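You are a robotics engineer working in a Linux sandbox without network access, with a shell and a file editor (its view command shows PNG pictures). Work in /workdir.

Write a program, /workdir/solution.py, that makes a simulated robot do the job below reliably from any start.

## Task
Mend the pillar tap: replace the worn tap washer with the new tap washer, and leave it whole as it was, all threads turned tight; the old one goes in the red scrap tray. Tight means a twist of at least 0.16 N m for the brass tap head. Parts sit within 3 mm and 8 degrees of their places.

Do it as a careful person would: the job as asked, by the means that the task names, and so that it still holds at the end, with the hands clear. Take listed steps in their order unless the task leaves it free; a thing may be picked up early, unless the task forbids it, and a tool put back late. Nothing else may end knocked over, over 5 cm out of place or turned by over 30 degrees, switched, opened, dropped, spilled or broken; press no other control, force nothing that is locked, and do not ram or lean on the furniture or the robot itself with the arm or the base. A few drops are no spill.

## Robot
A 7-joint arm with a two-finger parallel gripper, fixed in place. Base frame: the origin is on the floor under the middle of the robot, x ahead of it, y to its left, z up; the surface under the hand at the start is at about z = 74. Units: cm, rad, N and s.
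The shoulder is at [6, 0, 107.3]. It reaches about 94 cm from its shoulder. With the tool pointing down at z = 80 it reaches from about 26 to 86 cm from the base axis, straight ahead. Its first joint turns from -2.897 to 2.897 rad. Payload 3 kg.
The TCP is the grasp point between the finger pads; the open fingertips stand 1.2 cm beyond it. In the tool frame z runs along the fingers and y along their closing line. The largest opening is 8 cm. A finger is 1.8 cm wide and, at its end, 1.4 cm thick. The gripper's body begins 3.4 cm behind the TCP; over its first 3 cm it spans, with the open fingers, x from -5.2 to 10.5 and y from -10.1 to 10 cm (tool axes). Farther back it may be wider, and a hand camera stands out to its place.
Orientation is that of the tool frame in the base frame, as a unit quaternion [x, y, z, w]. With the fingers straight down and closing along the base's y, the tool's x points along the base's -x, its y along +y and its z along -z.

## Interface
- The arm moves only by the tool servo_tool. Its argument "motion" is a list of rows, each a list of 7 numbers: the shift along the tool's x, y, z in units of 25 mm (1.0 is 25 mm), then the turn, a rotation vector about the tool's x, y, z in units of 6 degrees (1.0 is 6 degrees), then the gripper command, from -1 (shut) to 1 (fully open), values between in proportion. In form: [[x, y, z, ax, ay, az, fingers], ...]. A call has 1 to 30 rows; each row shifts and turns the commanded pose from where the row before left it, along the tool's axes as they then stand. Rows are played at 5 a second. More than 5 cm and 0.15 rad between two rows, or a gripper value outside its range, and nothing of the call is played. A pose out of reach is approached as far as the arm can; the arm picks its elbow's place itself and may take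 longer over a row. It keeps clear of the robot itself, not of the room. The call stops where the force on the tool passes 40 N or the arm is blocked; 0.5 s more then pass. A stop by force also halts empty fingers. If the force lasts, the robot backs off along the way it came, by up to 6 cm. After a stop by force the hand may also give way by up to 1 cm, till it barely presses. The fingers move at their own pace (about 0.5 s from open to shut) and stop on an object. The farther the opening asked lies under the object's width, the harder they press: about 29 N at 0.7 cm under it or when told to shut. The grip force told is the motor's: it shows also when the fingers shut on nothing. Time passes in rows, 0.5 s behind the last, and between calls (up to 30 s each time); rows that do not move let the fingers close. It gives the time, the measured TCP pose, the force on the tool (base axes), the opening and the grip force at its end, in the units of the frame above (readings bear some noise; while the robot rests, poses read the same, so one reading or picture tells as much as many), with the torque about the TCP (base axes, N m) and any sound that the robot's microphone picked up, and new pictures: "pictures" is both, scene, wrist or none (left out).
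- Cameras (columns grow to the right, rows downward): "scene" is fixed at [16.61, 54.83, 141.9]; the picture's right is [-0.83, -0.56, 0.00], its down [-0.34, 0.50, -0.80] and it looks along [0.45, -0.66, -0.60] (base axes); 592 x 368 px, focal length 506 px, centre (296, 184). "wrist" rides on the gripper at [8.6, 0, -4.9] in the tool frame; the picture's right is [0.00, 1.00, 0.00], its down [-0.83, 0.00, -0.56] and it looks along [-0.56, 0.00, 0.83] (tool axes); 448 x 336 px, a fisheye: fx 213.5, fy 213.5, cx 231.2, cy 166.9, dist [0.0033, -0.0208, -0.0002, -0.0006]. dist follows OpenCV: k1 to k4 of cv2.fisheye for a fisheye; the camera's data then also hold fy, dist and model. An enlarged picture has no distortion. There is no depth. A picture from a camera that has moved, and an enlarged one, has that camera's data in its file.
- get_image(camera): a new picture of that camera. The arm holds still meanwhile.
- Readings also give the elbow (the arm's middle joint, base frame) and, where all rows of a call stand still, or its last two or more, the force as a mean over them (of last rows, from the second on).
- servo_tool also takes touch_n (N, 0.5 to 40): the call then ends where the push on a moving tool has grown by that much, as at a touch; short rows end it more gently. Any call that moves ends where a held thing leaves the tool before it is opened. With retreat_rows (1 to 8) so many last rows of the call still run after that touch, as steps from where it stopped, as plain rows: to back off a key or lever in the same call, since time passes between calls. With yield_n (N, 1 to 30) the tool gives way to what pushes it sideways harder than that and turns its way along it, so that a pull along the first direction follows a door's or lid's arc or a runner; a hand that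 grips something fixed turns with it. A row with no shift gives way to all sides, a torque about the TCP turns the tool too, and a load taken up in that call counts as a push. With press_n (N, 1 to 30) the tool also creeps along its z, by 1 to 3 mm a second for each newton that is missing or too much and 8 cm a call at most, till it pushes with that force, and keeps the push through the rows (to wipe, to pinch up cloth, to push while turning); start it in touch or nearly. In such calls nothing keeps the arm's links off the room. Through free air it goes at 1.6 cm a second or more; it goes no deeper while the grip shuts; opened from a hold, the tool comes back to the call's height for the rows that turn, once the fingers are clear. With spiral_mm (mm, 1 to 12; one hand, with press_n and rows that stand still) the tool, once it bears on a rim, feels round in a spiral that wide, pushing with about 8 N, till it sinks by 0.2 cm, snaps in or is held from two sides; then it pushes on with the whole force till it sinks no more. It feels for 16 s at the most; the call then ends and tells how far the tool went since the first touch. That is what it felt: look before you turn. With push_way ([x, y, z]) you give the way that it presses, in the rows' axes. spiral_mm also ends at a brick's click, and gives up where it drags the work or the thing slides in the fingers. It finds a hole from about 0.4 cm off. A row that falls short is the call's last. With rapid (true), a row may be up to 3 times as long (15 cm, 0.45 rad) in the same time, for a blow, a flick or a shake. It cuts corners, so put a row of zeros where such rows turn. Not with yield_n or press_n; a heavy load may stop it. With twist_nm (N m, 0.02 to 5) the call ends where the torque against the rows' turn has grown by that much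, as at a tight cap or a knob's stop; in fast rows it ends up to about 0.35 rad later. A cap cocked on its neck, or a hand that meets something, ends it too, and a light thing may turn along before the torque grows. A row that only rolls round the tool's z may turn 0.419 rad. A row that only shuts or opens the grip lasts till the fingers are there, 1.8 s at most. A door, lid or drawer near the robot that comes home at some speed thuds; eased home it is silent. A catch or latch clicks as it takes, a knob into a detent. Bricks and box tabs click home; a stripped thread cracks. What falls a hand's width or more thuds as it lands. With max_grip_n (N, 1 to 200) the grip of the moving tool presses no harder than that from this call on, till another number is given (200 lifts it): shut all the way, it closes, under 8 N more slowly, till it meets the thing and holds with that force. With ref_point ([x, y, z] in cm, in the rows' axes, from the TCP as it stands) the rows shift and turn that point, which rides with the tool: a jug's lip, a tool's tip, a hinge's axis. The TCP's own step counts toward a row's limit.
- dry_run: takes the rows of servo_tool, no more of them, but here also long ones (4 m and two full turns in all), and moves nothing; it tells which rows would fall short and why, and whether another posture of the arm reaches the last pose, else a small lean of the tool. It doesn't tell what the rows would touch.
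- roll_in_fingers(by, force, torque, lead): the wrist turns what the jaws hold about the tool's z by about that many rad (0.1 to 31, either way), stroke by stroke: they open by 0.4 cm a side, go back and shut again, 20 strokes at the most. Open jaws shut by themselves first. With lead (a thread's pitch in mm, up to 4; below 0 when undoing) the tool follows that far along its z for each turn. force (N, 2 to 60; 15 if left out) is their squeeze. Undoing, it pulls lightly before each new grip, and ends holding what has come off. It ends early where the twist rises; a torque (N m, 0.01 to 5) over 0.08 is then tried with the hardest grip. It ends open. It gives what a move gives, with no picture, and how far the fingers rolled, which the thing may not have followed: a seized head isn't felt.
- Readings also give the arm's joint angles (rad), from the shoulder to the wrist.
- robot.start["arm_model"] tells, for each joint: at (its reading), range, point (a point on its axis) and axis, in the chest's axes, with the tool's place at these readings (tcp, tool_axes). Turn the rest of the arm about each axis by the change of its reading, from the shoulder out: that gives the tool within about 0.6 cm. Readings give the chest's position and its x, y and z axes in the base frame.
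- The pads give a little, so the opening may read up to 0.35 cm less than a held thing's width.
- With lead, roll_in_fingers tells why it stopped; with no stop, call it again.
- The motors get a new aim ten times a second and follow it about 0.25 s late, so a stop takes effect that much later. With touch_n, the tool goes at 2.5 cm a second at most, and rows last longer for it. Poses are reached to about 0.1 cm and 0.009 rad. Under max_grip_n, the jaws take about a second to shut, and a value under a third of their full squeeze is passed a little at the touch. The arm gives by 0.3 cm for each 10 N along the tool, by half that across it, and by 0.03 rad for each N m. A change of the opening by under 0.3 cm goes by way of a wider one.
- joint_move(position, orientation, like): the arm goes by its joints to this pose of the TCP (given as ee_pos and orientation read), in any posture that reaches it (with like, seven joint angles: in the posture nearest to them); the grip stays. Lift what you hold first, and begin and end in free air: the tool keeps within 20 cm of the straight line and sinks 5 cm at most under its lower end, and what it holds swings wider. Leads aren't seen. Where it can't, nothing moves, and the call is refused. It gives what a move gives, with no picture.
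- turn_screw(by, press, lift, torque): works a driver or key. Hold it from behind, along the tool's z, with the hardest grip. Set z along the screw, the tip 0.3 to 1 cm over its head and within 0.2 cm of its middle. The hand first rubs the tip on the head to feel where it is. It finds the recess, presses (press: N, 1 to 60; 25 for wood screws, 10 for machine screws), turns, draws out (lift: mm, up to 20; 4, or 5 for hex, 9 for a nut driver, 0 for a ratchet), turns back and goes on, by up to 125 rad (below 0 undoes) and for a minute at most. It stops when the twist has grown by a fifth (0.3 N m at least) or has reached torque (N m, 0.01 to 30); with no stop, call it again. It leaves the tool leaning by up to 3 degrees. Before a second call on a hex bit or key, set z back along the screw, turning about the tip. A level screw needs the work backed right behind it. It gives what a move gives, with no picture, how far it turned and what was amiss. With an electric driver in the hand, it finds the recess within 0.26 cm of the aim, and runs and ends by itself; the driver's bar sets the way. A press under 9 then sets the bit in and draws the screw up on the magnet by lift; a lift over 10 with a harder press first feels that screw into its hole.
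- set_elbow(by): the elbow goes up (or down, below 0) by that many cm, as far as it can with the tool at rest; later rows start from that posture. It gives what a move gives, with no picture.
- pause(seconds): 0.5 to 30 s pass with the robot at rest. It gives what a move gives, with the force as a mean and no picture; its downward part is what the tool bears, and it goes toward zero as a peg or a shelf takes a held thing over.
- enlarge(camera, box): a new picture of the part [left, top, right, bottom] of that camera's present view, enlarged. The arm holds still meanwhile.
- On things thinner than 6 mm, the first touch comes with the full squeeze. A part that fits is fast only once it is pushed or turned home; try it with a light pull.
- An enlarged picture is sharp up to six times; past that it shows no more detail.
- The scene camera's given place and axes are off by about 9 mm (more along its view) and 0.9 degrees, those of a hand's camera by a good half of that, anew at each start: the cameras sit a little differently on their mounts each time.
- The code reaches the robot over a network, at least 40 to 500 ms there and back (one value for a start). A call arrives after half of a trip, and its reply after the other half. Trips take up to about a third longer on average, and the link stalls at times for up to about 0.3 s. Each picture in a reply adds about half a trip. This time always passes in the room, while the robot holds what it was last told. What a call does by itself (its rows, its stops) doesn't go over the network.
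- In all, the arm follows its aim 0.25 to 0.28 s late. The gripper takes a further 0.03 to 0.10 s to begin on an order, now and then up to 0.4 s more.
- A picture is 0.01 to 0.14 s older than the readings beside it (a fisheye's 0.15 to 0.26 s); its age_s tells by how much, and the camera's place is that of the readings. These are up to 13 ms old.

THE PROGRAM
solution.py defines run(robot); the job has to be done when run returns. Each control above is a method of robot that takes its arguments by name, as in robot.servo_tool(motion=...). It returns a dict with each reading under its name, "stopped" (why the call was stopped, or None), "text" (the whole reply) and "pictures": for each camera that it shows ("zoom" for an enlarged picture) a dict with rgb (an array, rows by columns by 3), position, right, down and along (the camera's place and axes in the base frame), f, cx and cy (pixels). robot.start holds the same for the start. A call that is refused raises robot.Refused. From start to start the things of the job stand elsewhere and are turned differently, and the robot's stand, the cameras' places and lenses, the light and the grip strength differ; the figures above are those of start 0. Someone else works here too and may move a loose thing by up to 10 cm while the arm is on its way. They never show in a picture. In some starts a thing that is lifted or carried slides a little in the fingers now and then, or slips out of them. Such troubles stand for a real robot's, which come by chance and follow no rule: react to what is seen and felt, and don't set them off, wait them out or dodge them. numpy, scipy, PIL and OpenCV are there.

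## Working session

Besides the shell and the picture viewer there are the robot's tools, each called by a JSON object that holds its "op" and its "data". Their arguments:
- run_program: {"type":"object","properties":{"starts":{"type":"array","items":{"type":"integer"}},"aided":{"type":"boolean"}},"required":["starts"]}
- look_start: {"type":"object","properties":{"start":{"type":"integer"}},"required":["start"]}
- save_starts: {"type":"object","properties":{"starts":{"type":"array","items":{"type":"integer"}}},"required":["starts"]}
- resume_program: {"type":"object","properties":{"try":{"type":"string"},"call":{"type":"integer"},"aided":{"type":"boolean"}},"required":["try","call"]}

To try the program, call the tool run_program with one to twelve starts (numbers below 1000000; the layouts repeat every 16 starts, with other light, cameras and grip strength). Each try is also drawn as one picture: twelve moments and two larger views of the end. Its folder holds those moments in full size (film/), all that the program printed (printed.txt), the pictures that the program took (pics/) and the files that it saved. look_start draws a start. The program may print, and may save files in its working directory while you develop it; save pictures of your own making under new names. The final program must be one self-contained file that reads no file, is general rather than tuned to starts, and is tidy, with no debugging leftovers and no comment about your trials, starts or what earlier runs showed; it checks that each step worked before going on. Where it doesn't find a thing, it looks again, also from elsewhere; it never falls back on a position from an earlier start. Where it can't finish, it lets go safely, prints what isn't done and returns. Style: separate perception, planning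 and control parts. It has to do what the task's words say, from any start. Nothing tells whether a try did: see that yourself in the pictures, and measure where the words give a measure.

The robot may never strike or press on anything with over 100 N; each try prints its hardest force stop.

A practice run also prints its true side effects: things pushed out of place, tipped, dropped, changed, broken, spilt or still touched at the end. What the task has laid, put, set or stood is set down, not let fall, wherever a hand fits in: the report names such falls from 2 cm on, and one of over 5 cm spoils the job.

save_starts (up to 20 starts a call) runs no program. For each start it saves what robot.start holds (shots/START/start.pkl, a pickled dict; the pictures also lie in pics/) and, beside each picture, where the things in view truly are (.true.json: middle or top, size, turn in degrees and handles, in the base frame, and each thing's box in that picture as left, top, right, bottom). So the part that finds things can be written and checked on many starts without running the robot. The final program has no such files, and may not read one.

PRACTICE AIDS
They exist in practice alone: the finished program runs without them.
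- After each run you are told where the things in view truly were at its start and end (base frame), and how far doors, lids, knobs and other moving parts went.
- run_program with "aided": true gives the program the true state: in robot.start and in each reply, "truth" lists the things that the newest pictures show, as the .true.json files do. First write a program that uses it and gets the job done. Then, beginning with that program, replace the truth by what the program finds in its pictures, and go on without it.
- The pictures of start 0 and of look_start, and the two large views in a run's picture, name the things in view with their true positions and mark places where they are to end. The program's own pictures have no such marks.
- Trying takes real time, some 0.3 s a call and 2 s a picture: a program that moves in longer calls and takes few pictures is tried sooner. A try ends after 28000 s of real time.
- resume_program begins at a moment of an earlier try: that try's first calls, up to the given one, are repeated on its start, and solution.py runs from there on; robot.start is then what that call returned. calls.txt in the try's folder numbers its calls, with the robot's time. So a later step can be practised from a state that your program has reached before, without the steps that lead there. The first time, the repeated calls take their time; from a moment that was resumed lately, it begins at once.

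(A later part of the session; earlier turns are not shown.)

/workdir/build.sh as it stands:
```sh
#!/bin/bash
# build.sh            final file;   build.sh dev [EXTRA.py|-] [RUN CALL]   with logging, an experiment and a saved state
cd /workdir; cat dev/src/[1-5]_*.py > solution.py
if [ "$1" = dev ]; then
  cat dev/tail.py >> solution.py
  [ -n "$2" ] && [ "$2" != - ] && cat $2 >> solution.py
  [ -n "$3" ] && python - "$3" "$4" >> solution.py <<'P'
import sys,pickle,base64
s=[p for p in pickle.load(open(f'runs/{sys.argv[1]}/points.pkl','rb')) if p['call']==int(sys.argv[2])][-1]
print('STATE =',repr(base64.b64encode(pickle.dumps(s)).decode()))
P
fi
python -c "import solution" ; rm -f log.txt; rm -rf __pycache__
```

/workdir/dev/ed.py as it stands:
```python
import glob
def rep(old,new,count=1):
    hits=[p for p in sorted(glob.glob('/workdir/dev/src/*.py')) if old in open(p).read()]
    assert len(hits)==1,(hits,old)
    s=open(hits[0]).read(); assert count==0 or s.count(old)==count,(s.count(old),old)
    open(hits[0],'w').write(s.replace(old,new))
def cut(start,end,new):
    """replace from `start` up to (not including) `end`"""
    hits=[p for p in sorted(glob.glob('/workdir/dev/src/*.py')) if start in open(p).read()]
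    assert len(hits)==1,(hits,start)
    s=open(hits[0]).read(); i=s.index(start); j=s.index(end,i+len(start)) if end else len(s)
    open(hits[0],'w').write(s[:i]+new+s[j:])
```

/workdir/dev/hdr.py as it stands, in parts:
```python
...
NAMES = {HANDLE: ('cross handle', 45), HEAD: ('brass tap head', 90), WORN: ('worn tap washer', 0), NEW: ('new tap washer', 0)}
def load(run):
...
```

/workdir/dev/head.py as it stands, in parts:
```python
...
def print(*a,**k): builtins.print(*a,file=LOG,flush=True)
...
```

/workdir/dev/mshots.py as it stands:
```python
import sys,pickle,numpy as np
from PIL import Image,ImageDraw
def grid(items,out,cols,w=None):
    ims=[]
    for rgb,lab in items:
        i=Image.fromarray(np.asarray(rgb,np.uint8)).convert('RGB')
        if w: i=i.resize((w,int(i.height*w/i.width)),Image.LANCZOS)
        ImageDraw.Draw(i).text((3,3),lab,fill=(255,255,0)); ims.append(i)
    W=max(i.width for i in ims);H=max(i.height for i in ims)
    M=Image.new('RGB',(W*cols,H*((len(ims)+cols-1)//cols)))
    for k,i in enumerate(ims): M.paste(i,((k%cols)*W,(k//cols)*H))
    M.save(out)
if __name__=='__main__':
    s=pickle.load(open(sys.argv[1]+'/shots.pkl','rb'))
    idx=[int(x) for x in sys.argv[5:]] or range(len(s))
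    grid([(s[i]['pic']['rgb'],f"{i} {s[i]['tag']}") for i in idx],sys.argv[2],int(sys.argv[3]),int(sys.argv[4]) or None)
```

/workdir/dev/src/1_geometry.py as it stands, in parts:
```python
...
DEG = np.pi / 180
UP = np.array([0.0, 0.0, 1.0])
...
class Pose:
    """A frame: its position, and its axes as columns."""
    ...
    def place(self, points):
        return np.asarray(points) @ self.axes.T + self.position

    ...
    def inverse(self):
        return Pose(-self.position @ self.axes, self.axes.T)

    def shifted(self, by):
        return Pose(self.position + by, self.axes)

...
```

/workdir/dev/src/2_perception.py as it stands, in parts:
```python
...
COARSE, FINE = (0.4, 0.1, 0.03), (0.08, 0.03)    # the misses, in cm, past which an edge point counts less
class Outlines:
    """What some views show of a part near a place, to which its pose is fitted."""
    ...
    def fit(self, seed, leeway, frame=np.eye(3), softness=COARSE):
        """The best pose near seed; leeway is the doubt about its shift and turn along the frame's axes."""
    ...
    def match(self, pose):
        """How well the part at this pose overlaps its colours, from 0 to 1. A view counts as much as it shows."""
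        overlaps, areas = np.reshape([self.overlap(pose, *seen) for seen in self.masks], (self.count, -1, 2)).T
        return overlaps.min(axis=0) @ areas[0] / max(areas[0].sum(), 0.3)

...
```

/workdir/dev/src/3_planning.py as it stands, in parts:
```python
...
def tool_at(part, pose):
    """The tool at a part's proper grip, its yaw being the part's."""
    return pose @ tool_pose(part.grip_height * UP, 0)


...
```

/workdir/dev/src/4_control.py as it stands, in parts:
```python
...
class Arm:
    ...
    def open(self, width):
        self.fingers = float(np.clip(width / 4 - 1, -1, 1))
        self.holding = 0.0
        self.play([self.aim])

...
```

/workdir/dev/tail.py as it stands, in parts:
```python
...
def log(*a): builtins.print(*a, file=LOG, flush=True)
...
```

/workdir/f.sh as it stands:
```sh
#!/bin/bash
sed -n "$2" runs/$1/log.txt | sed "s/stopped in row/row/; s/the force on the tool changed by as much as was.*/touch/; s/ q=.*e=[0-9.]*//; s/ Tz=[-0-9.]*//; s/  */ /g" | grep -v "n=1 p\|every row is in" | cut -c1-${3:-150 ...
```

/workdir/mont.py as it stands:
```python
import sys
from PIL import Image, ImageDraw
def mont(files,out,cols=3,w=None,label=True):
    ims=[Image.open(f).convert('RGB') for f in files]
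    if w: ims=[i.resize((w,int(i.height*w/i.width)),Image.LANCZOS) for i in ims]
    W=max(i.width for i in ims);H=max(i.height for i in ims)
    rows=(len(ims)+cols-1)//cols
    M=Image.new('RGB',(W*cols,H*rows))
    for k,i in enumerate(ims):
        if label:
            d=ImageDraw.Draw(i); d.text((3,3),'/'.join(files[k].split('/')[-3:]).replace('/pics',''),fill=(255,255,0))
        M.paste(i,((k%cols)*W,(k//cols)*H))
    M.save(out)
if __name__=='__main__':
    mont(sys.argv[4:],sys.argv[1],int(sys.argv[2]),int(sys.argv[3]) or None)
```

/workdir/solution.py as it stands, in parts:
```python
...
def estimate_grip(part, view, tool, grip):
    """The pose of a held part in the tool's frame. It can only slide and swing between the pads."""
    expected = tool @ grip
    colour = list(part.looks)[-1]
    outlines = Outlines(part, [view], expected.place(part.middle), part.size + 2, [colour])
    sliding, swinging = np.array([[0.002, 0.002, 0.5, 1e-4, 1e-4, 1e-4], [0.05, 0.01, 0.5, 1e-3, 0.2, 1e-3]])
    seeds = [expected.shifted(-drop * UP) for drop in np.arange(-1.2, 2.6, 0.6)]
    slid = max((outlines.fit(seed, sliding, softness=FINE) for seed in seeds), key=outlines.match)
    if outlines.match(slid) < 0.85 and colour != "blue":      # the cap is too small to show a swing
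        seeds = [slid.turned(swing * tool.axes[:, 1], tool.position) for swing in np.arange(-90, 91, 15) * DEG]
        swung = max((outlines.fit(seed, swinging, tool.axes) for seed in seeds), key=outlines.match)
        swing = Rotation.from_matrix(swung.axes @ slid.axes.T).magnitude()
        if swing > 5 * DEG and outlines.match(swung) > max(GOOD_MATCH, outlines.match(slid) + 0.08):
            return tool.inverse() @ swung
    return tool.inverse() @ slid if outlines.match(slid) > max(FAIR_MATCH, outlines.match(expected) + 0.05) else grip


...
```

```bash
cd /workdir && grep -n "DROP\|SAY" runs/050_start11/log.txt; for s in 0 7 8 11; do python - $s <<'P'
import re,sys
L=[l for l in open(f'/workdir/runs/050_start{sys.argv[1]}/log.txt') if ' F=[' in l]
F=[(tuple(map(float,re.search(r'F=\[(.*?)\]',l)[1].split(','))),float(re.search(r'Tz=([-\d.]+)',l)[1]),l.split()[0]) for l in L]
print(sys.argv[1],'min Fz',sorted((f[2],c) for f,t,c in F)[:4],'max side',sorted(((round((f[0]**2+f[1]**2)**.5),c) for f,t,c in F))[-3:],'T',min(t for f,t,c in F),max(t for f,t,c in F))
P
done; grep -h heard runs/050_*/log.txt | sed 's/.*heard/heard/' | sort | uniq -c; n=$(grep -n "doesn't go into" runs/050_start11/log.txt | head -1 | cut -d: -f1); sed -n "$((n-16)),$((n+12))p" runs/050_start11/log.txt | sed "s/ q=.*e=[0-9.]*//; s/  */ /g" | cut -c1-220
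```

```text
159:DROP tap head off share 0 call 183
160:SAY While trying to take the head out: let go
186:SAY While trying to take the head out: the part slid in the fingers
196:DROP tap head off share 0 call 221
197:SAY While trying to take the head out: let go
224:DROP tap head off share 0 call 251
225:SAY While trying to take the head out: let go
257:SAY While trying to take the head out: the part slipped out of the fingers
400:SAY While trying to screw the head in tight: the tap head doesn't go into its place
442:SAY While trying to screw the head in tight: the part slipped out of the fingers
473:SAY While trying to screw the head in tight: the part slipped out of the fingers
576:SAY While trying to screw the head in tight: the part slipped out of the fingers
614:SAY While trying to screw the head in tight: the part slipped out of the fingers
695:SAY While trying to screw the head in tight: the tap head doesn't go into its place
735:SAY While trying to screw the head in tight: the part slipped out of the fingers
771:SAY While trying to screw the head in tight: the part slipped out of the fingers
940:SAY The tap is mended.
0 min Fz [(-15.3, '160'), (-14.8, '175'), (-14.6, '166'), (-14.5, '153')] max side [(9, '166'), (11, '175'), (13, '118')] T -0.1 0.46
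7 min Fz [(-14.5, '149'), (-14.2, '122'), (-13.1, '173'), (-12.3, '139')] max side [(9, '170'), (9, '179'), (10, '173')] T -0.09 0.54
8 min Fz [(-15.0, '145'), (-14.0, '155'), (-14.0, '193'), (-13.3, '170')] max side [(7, '187'), (7, '190'), (8, '138')] T -0.39 0.39
11 min Fz [(-13.2, '170'), (-11.7, '141'), (-11.2, '131'), (-10.7, '161')] max side [(8, '151'), (8, '162'), (8, '166')] T -0.45 0.55
      4 heard: pop
      4 heard: snap
      3 heard: thud
 445 n=1 p=[39.87 34.69 77.27] a=[50.4 0.2 0.2] F=[0.6, 0.0, 0.2] Tz=-0.03 w=4.39 g=0.1 
 446 n=1 p=[39.86 34.71 77.28] a=[49.9 -0.2 -0.2] F=[-0.6, -0.4, 0.9] Tz=0.01 w=4.39 g=0.2 
 447 n=1 p=[39.96 34.62 77.14] a=[49.9 -0.2 -0.2] F=[0.0, -0.8, -0.6] Tz=0.0 w=4.39 g=0.1 
 still 0.99
 450 n=3 {'max_grip_n': 60} p=[39.95 34.62 77.14] a=[49.9 0. 0. ] F=[0.0, -0.7, -0.2] Tz=0.0 w=2.98 g=38.1 
 451 n=2 p=[39.92 34.63 78.5 ] a=[49.9 0. 0. ] F=[0.4, 0.4, -2.1] Tz=-0.01 w=2.98 g=37.8 
 452 n=5 p=[40.01 34.65 90.24] a=[49.9 0.1 0. ] F=[-0.4, 0.5, -1.7] Tz=0.02 w=2.98 g=37.6 
 453 n=11 p=[47.87 60.64 90.16] a=[104.6 -0. 0.2] F=[0.6, 0.5, -2.2] Tz=0.0 w=2.95 g=38.2 
GRIP tap head at call 455 shift=[0. 0. 0.] swing=[0. 0. 0.] new err=[-0.01 -0.03 0.42] tilt=0.1/1 dyaw=-0.5 old err=[-0.01 -0.03 0.42] tilt=0.1/1 dyaw=-0.5 match=0.94 0.2s
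 456 n=5 p=[48.04 60.6 88.11] a=[104.5 -0.1 0.1] F=[0.0, -0.4, -3.0] Tz=-0.01 w=2.94 g=38.0 
 457 n=1 p=[47.94 60.74 88.07] a=[104.5 -0.1 0.1] F=[-0.1, 0.1, -2.2] Tz=-0.01 w=2.94 g=37.7 
 458 n=1 p=[47.79 60.65 88.14] a=[104.5 -0.1 0.1] F=[0.6, 0.4, -1.6] Tz=0.0 w=2.94 g=37.9 
 459 n=1 p=[47.85 60.82 88.09] a=[104.5 -0.1 0.1] F=[0.3, 0.4, -2.1] Tz=0.01 w=2.94 g=38.0 
 460 n=25 {'press_n': 4, 'yield_n': 1} p=[47.91 60.74 86.08] a=[104.5 -0.1 0.1] F=[-0.8, -0.3, 2.0] Tz=0.02 w=2.94 g=38.0 
 461 n=25 {'press_n': 4, 'yield_n': 1} p=[47.91 60.74 86.08] a=[104.5 -0.1 0.1] F=[0.2, -0.4, 2.5] Tz=0.01 w=2.94 g=37.6 
 462 n=25 {'press_n': 4, 'spiral_mm': 4} p=[47.91 60.75 86.08] a=[104.5 0.3 0. ] F=[1.1, 0.7, -1.9] Tz=0.03 w=2.94 g=38.3 stopped in row 15: it sank and bears again, or is held from two sides;
SAY While trying to screw the head in tight: the tap head doesn't go into its place
STEP screw the head in tight POINT call=462 t=659.0
 463 n=3 p=[47.9 60.75 86.61] a=[104.5 0.3 0. ] F=[0.0, 0.1, -1.2] Tz=0.02 w=2.93 g=38.0 
GRIP tap head at call 465 shift=[0. 0. 0.] swing=[0. 0. 0.] new err=[0.02 0.01 0.36] tilt=0.3/0 dyaw=-0.5 old err=[0.02 0.01 0.36] tilt=0.3/0 dyaw=-0.5 match=0.89 0.3s
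 466 n=6 p=[47.97 60.71 88.23] a=[104.5 0.3 0. ] F=[-0.7, -0.9, -2.1] Tz=0.0 w=2.93 g=38.2 
 467 n=2 p=[47.99 60.69 89.8 ] a=[104.5 0.3 0. ] F=[-0.2, 0.1, -2.5] Tz=0.0 w=2.93 g=37.8 
 468 dry every row is in reach
 469 n=9 p=[28.17 62.68 89.66] a=[81.3 -0.1 -0.1] F=[0.7, 0.5, -2.1] Tz=-0.02 w=2.93 g=38.0 
 470 n=3 p=[27.96 62.66 84.13] a=[81.3 -0.3 -0.2] F=[-0.8, 0.6, -1.1] Tz=0.0 w=2.93 g=38.0 
GRIP tap head at call 472 shift=[0. 0. 0.] swing=[0. 0. 0.] new err=[0.05 0.02 0.41] tilt=0.1/0 dyaw=0.3 old err=[0.05 0.02 0.41] tilt=0.1/0 dyaw=0.3 match=0.93 0.2s
 473 dry every row is in reach
 475 n=3 p=[27.86 62.71 79.54] a=[81.3 -0.1 -0.1] F=[-0.4, -0.2, -2.3] Tz=-0.01 w=2.93 g=37.7 
 476 n=28 {'touch_n': 2.5} p=[27.88 62.85 77.52] a=[81.3 -0.1 -0.1] F=[-0.4, 0.0, -0.3] Tz=-0.01 w=2.93 g=37.4 stopped in row 13: the force on the tool changed by as much as was ask
```

```bash
cd /workdir && cat > tmp/t_slide.py <<'P'
exec(open('/workdir/dev/hdr.py').read())
import re,os
from multiprocessing import Pool
N={p.name:p for p in NAMES}
def one(run):
    out=[]
    L=open(f'/workdir/runs/{run}/log.txt').read()
    ms=list(re.finditer(r'GRIP ([a-z ]+) at call (\d+) shift=\[(.*?)\].* old err=\[(.*?)\] tilt=([\d.]+)/([\d.]+)',L))
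    if not ms: return out
    try: S,P=load(run)
    except Exception as e: return out
    for m in ms:
        part=N[m[1]]; c=int(m[2])
        s=[s for s in S if s['call']==c]
        if not s or float(m[6])>3 or 'tool' not in s[0]: continue
        s=s[0]; tool=s['tool']
        if abs(s['w']-part.grip_width)>0.15 or tool.tilt<175*DEG: continue
        grip=tool_at(part,Pose([0,0,0])).inverse(); expected=tool@grip
        true=expected.place(part.middle)[2]-s['K'][NAMES[part][0]]['centre'][2]
        o=Outlines(part,[s['view']],expected.place(part.middle),part.size+2,[list(part.looks)[-1]])
        sl=np.array([0.002,0.002,0.5,1e-4,1e-4,1e-4])
        slid=max((o.fit(expected.shifted(-d*UP),sl,softness=FINE) for d in np.arange(-1.2,2.6,0.6)),key=o.match)
        out.append((part.name,run,c,true,expected.z-slid.z,o.match(expected),o.match(slid)))
    return out
runs=[d.split('/')[1] for d in sorted(glob.glob('runs/*/shots.pkl')) if d[5:8]>='028']
with Pool(2) as p: R=sum(p.map(one,runs),[])
for n in N:
    A=np.array([r[3:] for r in R if r[0]==n]); q=abs(A[:,0])<0.2
    print(n,len(A),'unslid: est err',np.percentile(A[q,1]-A[q,0],[0,5,50,95,100]),'gain',np.percentile(A[q,3]-A[q,2],[50,95,100]).round(3))
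    for r in R:
        if r[0]==n and (abs(r[3])>0.2 or abs(r[4])>0.25): print('   ',r[1],r[2],np.array(r[3:]).round(3).tolist())
P
timeout 570 python tmp/t_slide.py
```

```text
handle 76 unslid: est err [-0.18 -0.1   0.02  0.12  0.18] gain [0.   0.12 0.3 ]
    028_start22 73 [0.3, 0.252, 0.485, 0.74]
tap head 80 unslid: est err [-0.2  -0.13 -0.02  0.07  0.11] gain [0.01 0.02 0.03]
    030_start37 168 [0.42, 0.369, 0.898, 0.948]
    031_start45 167 [0.54, 0.463, 0.83, 0.915]
    032_start52 178 [0.57, 0.496, 0.846, 0.928]
    050_start11 455 [0.39, 0.293, 0.905, 0.945]
    050_start11 465 [0.33, 0.353, 0.851, 0.896]
    050_start11 472 [0.38, 0.261, 0.884, 0.934]
    050_start11 815 [0.4, 0.383, 0.856, 0.904]
    050_start11 822 [0.44, 0.266, 0.893, 0.935]
worn washer 38 unslid: est err [-0.31 -0.26 -0.12 -0.03 -0.02] gain [0.01 0.05 0.09]
    028_start19 206 [0.31, 0.258, 0.786, 0.889]
    031_start44 214 [-0.13, -0.254, 0.818, 0.908]
    032_start52 223 [0.56, 0.402, 0.753, 0.943]
new washer 38 unslid: est err [-0.28 -0.21 -0.05  0.02  0.06] gain [0.   0.02 0.03]
    050_start11 368 [0.4, 0.357, 0.74, 0.843]
    050_start8 372 [0.28, 0.151, 0.793, 0.845]
```

```bash
cd /workdir && python - <<'P'
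import sys; sys.path.insert(0,'dev')
from ed import *
rep('outlines.match(expected) + 0.05','outlines.match(expected) + 0.03')
P
rm -rf dev/src_051; cp -r dev/src dev/src_051; bash build.sh; awk 'length>120' solution.py; grep -n "open(\|pickle\|truth\|log(" solution.py | grep -v "arm.open\|np.log\|is_open\|def open"; tail -5 solution.py; python -m pyflakes solution.py 2>&1 | head
```

```text
269:# Colours are told by log(red / green) and log(blue / green), taken from those of the
        raise Mishap("the head doesn't come tight")


def run(robot):
    Job(robot).run()
python3.13: No module named pyflakes
```

{"op": "run_program", "data": {"starts": [147,148,149,150,151,152,153,154,155,156,157,158]}}

```text
start 147: the program ran to its end; ended at 607 s after 439 calls; force stops 0; side effects: none; picture: runs/051_start147/film.png
truly, at the start (base frame, cm): new tap washer middle [45.3, 54.3, 75.7], turned 79.0 degrees; brass tap head middle [58.5, 57.1, 85.1], turned -45.0 degrees; cross handle middle [58.5, 57.1, 88.2], turned -45.0 degrees; scrap tray top [53.7, 37.7, 74.4], turned -59.0 degrees
truly, at the end (base frame, cm): brass tap head middle [58.5, 57.1, 85.1], turned -47.0 degrees; cross handle middle [58.5, 57.1, 88.2], turned -45.0 degrees; worn tap washer middle [53.5, 37.7, 76.1], turned -54.0 degrees; scrap tray top [53.7, 37.7, 74.4], turned -59.0 degrees; red scrap tray middle [53.7, 37.7, 74.9], turned -59.0 degrees; red seal middle [75.9, 25.7, 74.6], turned -45.0 degrees; trap body middle [83.3, 34.5, 77.6], turned 45.0 degrees
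The tap is mended.

start 148: the program ran to its end; ended at 612 s after 458 calls; force stops 0; side effects: none; picture: runs/051_start148/film.png
truly, at the start (base frame, cm): new tap washer middle [45.9, 43.9, 75.7], turned -61.0 degrees; brass tap head middle [47.9, 53.6, 85.1], turned -45.0 degrees; cross handle middle [47.9, 53.6, 88.2], turned -45.0 degrees; scrap tray top [61.6, 43.3, 74.4], turned -49.0 degrees
truly, at the end (base frame, cm): brass tap head middle [47.9, 53.6, 85.1], turned -45.0 degrees; cross handle middle [47.9, 53.6, 88.2], turned -45.0 degrees; worn tap washer middle [61.7, 43.2, 76.1], turned 34.0 degrees; scrap tray top [61.7, 43.3, 74.4], turned -49.0 degrees; red scrap tray middle [61.7, 43.3, 74.9], turned -49.0 degrees; trap body middle [72.6, 30.9, 77.6], turned 45.0 degrees; tap leaflet middle [57.9, 74.1, 87.3], turned -40.0 degrees; red seal middle [65.3, 22.1, 74.6], turned -45.0 degrees; trap bottom middle [79.8, 23.2, 76.6], turned -45.0 degrees; black sealing ring middle [72.7, 16.1, 75.2], turned -45.0 degrees; seal rest middle [72.7, 16.1, 74.5], turned -45.0 degrees
While trying to take the handle off: the part slid in the fingers
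While trying to take the handle off: the part slipped out of the fingers
The tap is mended.

start 149: the program ran to its end; ended at 610 s after 446 calls; force stops 0; side effects: none; picture: runs/051_start149/film.png
truly, at the start (base frame, cm): new tap washer middle [77.5, 23.4, 75.7], turned -39.0 degrees; brass tap head middle [66.8, 34.0, 85.1], turned -90.0 degrees; cross handle middle [66.8, 34.0, 88.2], turned -90.0 degrees; scrap tray top [47.5, 28.6, 74.4], turned 103.0 degrees; red scrap tray middle [47.5, 28.6, 74.9], turned 103.0 degrees
truly, at the end (base frame, cm): brass tap head middle [66.8, 34.0, 85.1], turned -91.0 degrees; cross handle middle [66.8, 34.0, 88.2], turned -90.0 degrees; worn tap washer middle [47.4, 28.8, 76.1], turned -85.0 degrees; scrap tray top [47.6, 28.6, 74.4], turned 103.0 degrees; red scrap tray middle [47.6, 28.6, 74.9], turned 103.0 degrees; red seal middle [56.8, -0.5, 74.6], turned -90.0 degrees; trap body middle [68.2, 0.5, 77.6], turned 0.0 degrees
While trying to put the new washer in: the new washer has moved
The tap is mended.

start 150: the program ran to its end; ended at 535 s after 423 calls; force stops 0; side effects: none; picture: runs/051_start150/film.png
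truly, at the start (base frame, cm): new tap washer middle [38.4, 61.8, 75.7], turned -128.0 degrees; brass tap head middle [47.9, 67.7, 85.1], turned -45.0 degrees; cross handle middle [47.9, 67.7, 88.2], turned -45.0 degrees; scrap tray top [44.2, 47.5, 74.4], turned -23.0 degrees
truly, at the end (base frame, cm): brass tap head middle [47.9, 67.7, 85.1], turned -43.0 degrees; cross handle middle [47.9, 67.7, 88.2], turned -45.0 degrees; worn tap washer middle [44.4, 47.5, 76.1], turned -52.0 degrees; scrap tray top [44.3, 47.5, 74.4], turned -23.0 degrees; red scrap tray middle [44.3, 47.5, 74.9], turned -23.0 degrees; red seal middle [65.3, 36.3, 74.6], turned -45.0 degrees; trap body middle [72.6, 45.1, 77.6], turned 45.0 degrees
The tap is mended.

start 151: the program ran to its end; ended at 684 s after 457 calls; force stops 0; side effects: none; picture: runs/051_start151/film.png
truly, at the start (base frame, cm): new tap washer middle [53.0, 17.7, 75.7], turned -16.0 degrees; brass tap head middle [66.8, 9.0, 85.1], turned -90.0 degrees; cross handle middle [66.8, 9.0, 88.2], turned -90.0 degrees; scrap tray top [49.8, 1.2, 74.4], turned -117.0 degrees
truly, at the end (base frame, cm): brass tap head middle [66.8, 9.0, 85.1], turned -91.0 degrees; cross handle middle [66.8, 9.0, 88.2], turned -90.0 degrees; worn tap washer middle [49.7, 1.4, 76.1], turned -98.0 degrees; scrap tray top [49.8, 1.2, 74.4], turned -117.0 degrees; red scrap tray middle [49.8, 1.2, 74.9], turned -117.0 degrees; red seal middle [56.8, -25.5, 74.6], turned -90.0 degrees; trap body middle [68.2, -24.5, 77.6], turned 0.0 degrees
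While trying to put the new washer in: the new washer has moved
The tap is mended.

start 152: the program ran to its end; ended at 609 s after 428 calls; force stops 0; side effects: none; picture: runs/051_start152/film.png
truly, at the start (base frame, cm): new tap washer middle [41.3, 54.6, 75.7], turned 171.0 degrees; brass tap head middle [51.5, 50.1, 85.1], turned -45.0 degrees; cross handle middle [51.5, 50.1, 88.2], turned -45.0 degrees; scrap tray top [49.2, 35.3, 74.4], turned -40.0 degrees
truly, at the end (base frame, cm): brass tap head middle [51.5, 50.1, 85.1], turned -48.0 degrees; cross handle middle [51.5, 50.1, 88.2], turned -45.0 degrees; worn tap washer middle [49.0, 35.4, 76.1], turned -66.0 degrees; scrap tray top [49.2, 35.3, 74.4], turned -40.0 degrees; red scrap tray middle [49.2, 35.3, 74.9], turned -40.0 degrees; tap leaflet middle [64.1, 60.4, 87.3], turned -50.0 degrees; trap body middle [76.2, 27.4, 77.6], turned 45.0 degrees; red seal middle [68.8, 18.6, 74.6], turned -45.0 degrees
The tap is mended.

start 153: the program ran to its end; ended at 584 s after 456 calls; force stops 0; side effects: none; picture: runs/051_start153/film.png
truly, at the start (base frame, cm): new tap washer middle [27.9, 49.4, 75.7], turned 52.0 degrees; brass tap head middle [47.9, 53.6, 85.1], turned -45.0 degrees; cross handle middle [47.9, 53.6, 88.2], turned -45.0 degrees; scrap tray top [47.5, 36.7, 74.4], turned -63.0 degrees; red scrap tray middle [47.5, 36.7, 74.9], turned -63.0 degrees; red seal middle [65.3, 22.1, 74.6], turned -45.0 degrees
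truly, at the end (base frame, cm): brass tap head middle [47.9, 53.6, 85.1], turned -47.0 degrees; cross handle middle [47.9, 53.6, 88.2], turned -46.0 degrees; worn tap washer middle [47.5, 36.7, 76.1], turned -53.0 degrees; scrap tray top [47.6, 36.7, 74.4], turned -63.0 degrees; red scrap tray middle [47.6, 36.7, 74.9], turned -63.0 degrees; trap body middle [72.6, 30.9, 77.6], turned 45.0 degrees; red seal middle [65.3, 22.1, 74.6], turned -45.0 degrees; tap leaflet middle [70.3, 65.0, 87.3], turned -43.0 degrees
While trying to push the handle on: the part slipped out of the fingers
The tap is mended.

start 154: the program ran to its end; ended at 633 s after 465 calls; force stops 0; side effects: none; picture: runs/051_start154/film.png
truly, at the start (base frame, cm): new tap washer middle [34.7, 62.3, 75.7], turned -127.0 degrees; brass tap head middle [51.5, 57.1, 85.1], turned -45.0 degrees; cross handle middle [51.5, 57.1, 88.2], turned -45.0 degrees; scrap tray top [54.0, 39.6, 74.4], turned -64.0 degrees
truly, at the end (base frame, cm): brass tap head middle [51.5, 57.1, 85.1], turned -46.0 degrees; cross handle middle [51.5, 57.1, 88.2], turned -45.0 degrees; worn tap washer middle [54.2, 39.6, 76.1], turned -57.0 degrees; scrap tray top [54.0, 39.7, 74.4], turned -64.0 degrees; red scrap tray middle [54.0, 39.7, 74.9], turned -64.0 degrees; trap body middle [76.2, 34.5, 77.6], turned 45.0 degrees; red seal middle [68.8, 25.7, 74.6], turned -45.0 degrees; tap leaflet middle [64.6, 73.1, 87.3], turned -51.0 degrees; black sealing ring middle [76.2, 19.7, 75.2], turned -45.0 degrees; seal rest middle [76.2, 19.7, 74.5], turned -45.0 degrees
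While trying to put the new washer in: the new washer has moved
The tap is mended.

start 155: the program ran to its end; ended at 575 s after 425 calls; force stops 0; side effects: none; picture: runs/051_start155/film.png
truly, at the start (base frame, cm): new tap washer middle [25.8, 68.1, 75.7], turned 27.0 degrees; brass tap head middle [47.9, 60.7, 85.1], turned -45.0 degrees; cross handle middle [47.9, 60.7, 88.2], turned -45.0 degrees; scrap tray top [54.4, 40.1, 74.4], turned -54.0 degrees
truly, at the end (base frame, cm): brass tap head middle [47.9, 60.7, 85.1], turned -47.0 degrees; cross handle middle [47.9, 60.7, 88.2], turned -45.0 degrees; worn tap washer middle [54.3, 40.2, 76.1], turned -73.0 degrees; scrap tray top [54.4, 40.2, 74.4], turned -54.0 degrees; red scrap tray middle [54.4, 40.2, 74.9], turned -54.0 degrees; trap body middle [72.6, 38.0, 77.6], turned 45.0 degrees; red seal middle [65.3, 29.2, 74.6], turned -45.0 degrees; black sealing ring middle [72.7, 23.2, 75.2], turned -45.0 degrees; seal rest middle [72.7, 23.2, 74.5], turned -45.0 degrees; trap bottom middle [79.8, 30.3, 76.6], turned -45.0 degrees
The tap is mended.

start 156: the program ran to its end; ended at 1152 s after 839 calls; force stops 0; side effects: spare tap washer worn was dropped, not set down; picture: runs/051_start156/film.png
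truly, at the start (base frame, cm): new tap washer middle [49.5, 66.8, 75.7], turned 49.0 degrees; brass tap head middle [51.5, 57.1, 85.1], turned -45.0 degrees; cross handle middle [51.5, 57.1, 88.2], turned -45.0 degrees; scrap tray top [64.0, 42.4, 74.4], turned -31.0 degrees
truly, at the end (base frame, cm): brass tap head middle [51.5, 57.1, 85.1], turned -46.0 degrees; cross handle middle [51.5, 57.1, 88.2], turned -45.0 degrees; worn tap washer middle [63.3, 42.9, 76.1], turned -32.0 degrees; scrap tray top [63.3, 42.9, 74.4], turned -30.0 degrees; red scrap tray middle [63.3, 42.9, 74.9], turned -30.0 degrees; trap body middle [76.2, 34.5, 77.6], turned 45.0 degrees; tap leaflet middle [65.0, 72.4, 87.3], turned -44.0 degrees; red seal middle [68.8, 25.7, 74.6], turned -45.0 degrees; trap bottom middle [83.3, 26.7, 76.6], turned -45.0 degrees; black sealing ring middle [76.2, 19.7, 75.2], turned -45.0 degrees; seal rest middle [76.2, 19.7, 74.5], turned -45.0 degrees
While trying to take the head out: the part slipped out of the fingers
While trying to put the worn washer in the scrap tray: the part slipped out of the fingers
While trying to put the worn washer in the scrap tray: the worn washer has moved
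While trying to put the worn washer in the scrap tray: the part slipped out of the fingers
While trying to put the new washer in: the part slipped out of the fingers
While trying to put the new washer in: the part slipped out of the fingers
While trying to screw the head in tight: the part slipped out of the fingers
While trying to screw the head in tight: the part slipped out of the fingers
While trying to screw the head in tight: the part slid in the fingers
The tap is mended.

start 157: the program ran to its end; ended at 736 s after 509 calls; force stops 0; side effects: none; picture: runs/051_start157/film.png
truly, at the start (base frame, cm): new tap washer middle [43.8, 53.2, 75.7], turned -37.0 degrees; brass tap head middle [44.4, 64.2, 85.1], turned -45.0 degrees; cross handle middle [44.4, 64.2, 88.2], turned -45.0 degrees; scrap tray top [49.7, 44.7, 74.4], turned -62.0 degrees
truly, at the end (base frame, cm): brass tap head middle [44.4, 64.2, 85.1], turned 16.0 degrees; cross handle middle [44.5, 64.2, 88.1], turned -45.0 degrees; worn tap washer middle [49.8, 44.9, 76.1], turned -58.0 degrees; scrap tray top [49.7, 44.8, 74.4], turned -62.0 degrees; red scrap tray middle [49.7, 44.8, 74.9], turned -62.0 degrees; trap body middle [69.1, 41.5, 77.6], turned 45.0 degrees; red seal middle [61.7, 32.7, 74.6], turned -45.0 degrees; black sealing ring middle [69.2, 26.7, 75.2], turned -45.0 degrees; seal rest middle [69.2, 26.7, 74.5], turned -45.0 degrees; trap bottom middle [76.2, 33.8, 76.6], turned -45.0 degrees
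While trying to take the head out: the part slipped out of the fingers
While trying to screw the head in tight: the part slipped out of the fingers
The tap is mended.

start 158: the program ran to its end; ended at 710 s after 527 calls; force stops 0; side effects: none; picture: runs/051_start158/film.png
truly, at the start (base frame, cm): new tap washer middle [30.6, 48.6, 75.7], turned -93.0 degrees; brass tap head middle [47.9, 53.6, 85.1], turned -45.0 degrees; cross handle middle [47.9, 53.6, 88.2], turned -45.0 degrees; scrap tray top [55.2, 37.4, 74.4], turned -80.0 degrees
truly, at the end (base frame, cm): brass tap head middle [47.9, 53.6, 85.1], turned -107.0 degrees; cross handle middle [47.9, 53.6, 88.1], turned -45.0 degrees; worn tap washer middle [55.3, 37.4, 76.1], turned -42.0 degrees; scrap tray top [55.2, 37.4, 74.4], turned -80.0 degrees; red scrap tray middle [55.2, 37.4, 74.9], turned -80.0 degrees; trap body middle [72.6, 30.9, 77.6], turned 45.0 degrees; red seal middle [65.3, 22.1, 74.6], turned -45.0 degrees; black sealing ring middle [72.7, 16.1, 75.2], turned -45.0 degrees; trap bottom middle [79.8, 23.2, 76.6], turned -45.0 degrees; seal rest middle [72.7, 16.1, 74.5], turned -45.0 degrees; tap leaflet middle [57.4, 75.9, 87.3], turned -45.0 degrees
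While trying to take the handle off: the part slipped out of the fingers
While trying to take the head out: the part slipped out of the fingers
While trying to screw the head in tight: the part slipped out of the fingers
While trying to screw the head in tight: the tap head has moved
The tap is mended.
```

View /workdir/runs/051_start156/film.png

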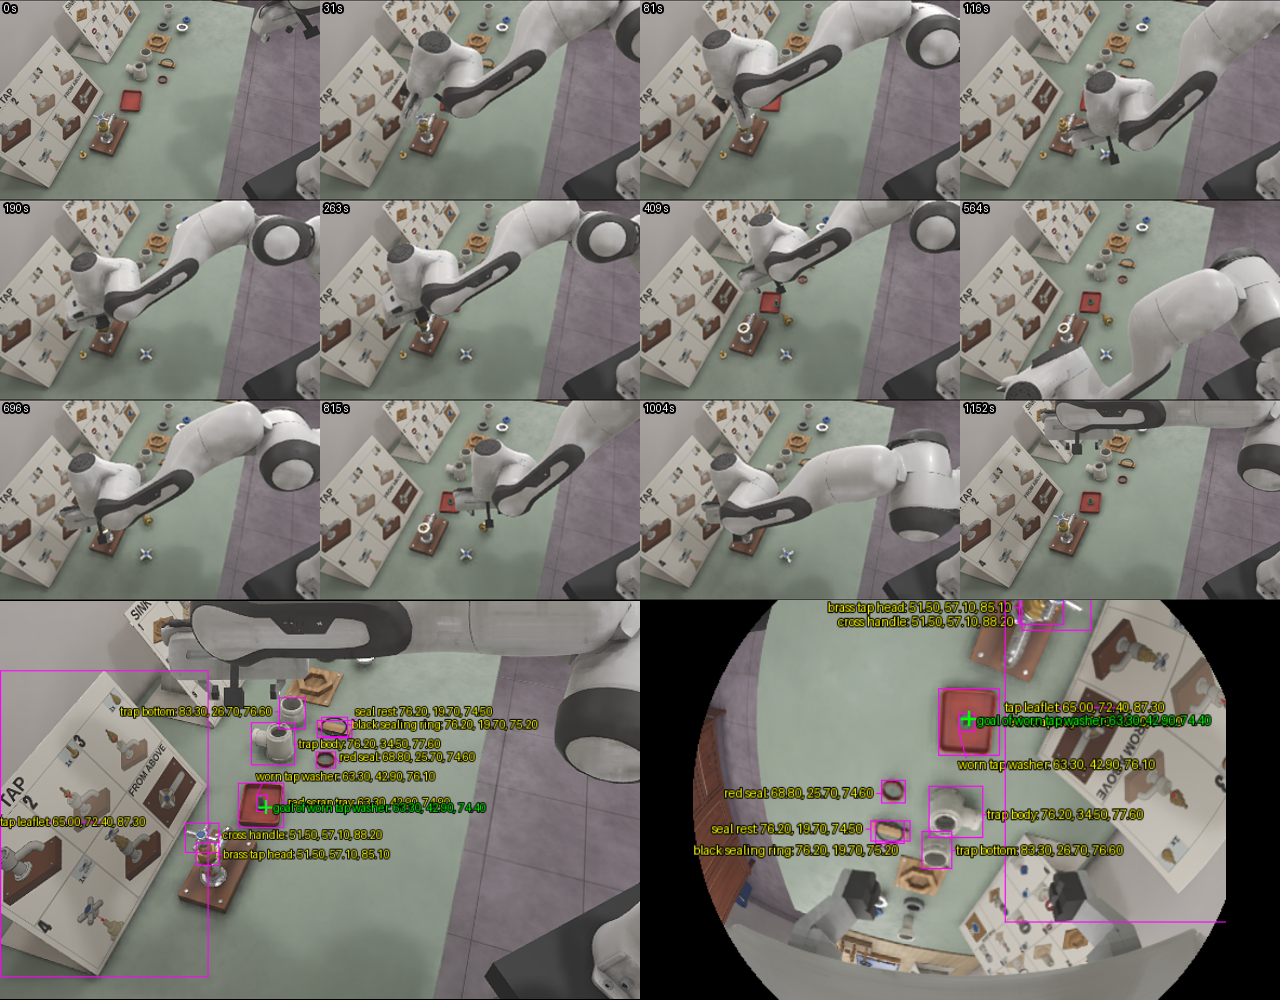

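```bash
cd /workdir; ls runs/051_start156 runs/051_start156/film; ls runs/051_start156/pics | grep png | tr '\n' ' '; cat runs/051_start156/printed.txt
```

```text
runs/051_start156:
calls.txt
film
film.png
pics
printed.txt
solution.py

runs/051_start156/film:
00_0s.png
01_31s.png
02_81s.png
03_116s.png
04_190s.png
05_263s.png
06_409s.png
07_564s.png
08_696s.png
09_815s.png
10_1004s.png
11_1152s.png
000_scene.png 000_wrist.png 001_wrist.png 002_scene.png 005_wrist.png 008_wrist.png 011_wrist.png 016_zoom.png 022_zoom.png 028_zoom.png 034_zoom.png 039_zoom.png 045_zoom.png 051_zoom.png 057_zoom.png 063_zoom.png 069_zoom.png 074_zoom.png 078_zoom.png 100_zoom.png 102_wrist.png 113_zoom.png 117_zoom.png 121_zoom.png 125_zoom.png 239_wrist.png 243_zoom.png 246_zoom.png 248_wrist.png 252_zoom.png 256_zoom.png 279_wrist.png 283_zoom.png 286_zoom.png 288_wrist.png 289_wrist.png 296_zoom.png 303_zoom.png 308_zoom.png 312_zoom.png 314_wrist.png 328_wrist.png 335_wrist.png 338_zoom.png 341_zoom.png 343_wrist.png 345_wrist.png 351_zoom.png 360_zoom.png 365_wrist.png 370_zoom.png 373_wrist.png 382_zoom.png 385_zoom.png 388_zoom.png 392_zoom.png 398_zoom.png 407_zoom.png 415_wrist.png 418_zoom.png 421_zoom.png 429_zoom.png 435_zoom.png 443_wrist.png 451_wrist.png 454_zoom.png 457_zoom.png 464_zoom.png 472_zoom.png 480_wrist.png 483_zoom.png 487_zoom.png 493_zoom.png 499_zoom.png 517_zoom.png 524_wrist.png 532_wrist.png 535_zoom.png 538_zoom.png 544_zoom.png 554_zoom.png 560_zoom.png 572_zoom.png 576_zoom.png 580_zoom.png 583_zoom.png 587_zoom.png 590_zoom.png 596_zoom.png 604_zoom.png 612_wrist.png 615_zoom.png 618_zoom.png 620_wrist.png 624_zoom.png 627_zoom.png 634_zoom.png 640_zoom.png 647_zoom.png 649_wrist.png 657_wrist.png 661_zoom.png 664_zoom.png 670_zoom.png 675_zoom.png 686_wrist.png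 689_zoom.png 693_zoom.png 697_zoom.png 700_zoom.png 706_zoom.png 715_zoom.png 722_zoom.png 724_wrist.png 727_zoom.png 734_zoom.png 736_wrist.png 745_zoom.png 748_zoom.png 752_zoom.png 755_zoom.png 761_zoom.png 771_zoom.png 777_zoom.png 846_zoom.png 849_zoom.png 853_zoom.png 856_zoom.png 862_zoom.png 868_zoom.png 874_zoom.png 886_zoom.png 889_zoom.png 893_zoom.png 896_zoom.png 898_wrist.png While trying to take the head out: the part slipped out of the fingers
While trying to put the worn washer in the scrap tray: the part slipped out of the fingers
While trying to put the worn washer in the scrap tray: the worn washer has moved
While trying to put the worn washer in the scrap tray: the part slipped out of the fingers
While trying to put the new washer in: the part slipped out of the fingers
While trying to put the new washer in: the part slipped out of the fingers
While trying to screw the head in tight: the part slipped out of the fingers
While trying to screw the head in tight: the part slipped out of the fingers
While trying to screw the head in tight: the part slid in the fingers
The tap is mended.
```

```bash
cd /workdir && cd runs/051_start156/pics && python /workdir/mont.py /workdir/tmp/m156.png 5 300 256_zoom.png 279_wrist.png 283_zoom.png 286_zoom.png 288_wrist.png 296_zoom.png 303_zoom.png 308_zoom.png 312_zoom.png 314_wrist.png 328_wrist.png 335_wrist.png 338_zoom.png 341_zoom.png 351_zoom.png 360_zoom.png 365_wrist.png 370_zoom.png 373_wrist.png 382_zoom.png; cd /workdir; cat seq.sh; grep -h "dropped" -r runs/*/printed.txt | head; grep -l "worn washer.*slipped" runs/*/printed.txt
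```

```text
#!/bin/bash
# seq.sh RUN FROM TO : compact list of calls
awk -v a=$2 -v b=$3 'NR>=a&&NR<=b{k=substr($4,1,3); if(k=="pau")next; if(k!=p){if(p)printf "%s%s#%d ",p,(c>1?"x"c:""),n; p=k;c=0} c++; n=$1}' runs/$1/calls.txt; echo
runs/040_start127/printed.txt
runs/043_start14/printed.txt
runs/051_start156/printed.txt
```

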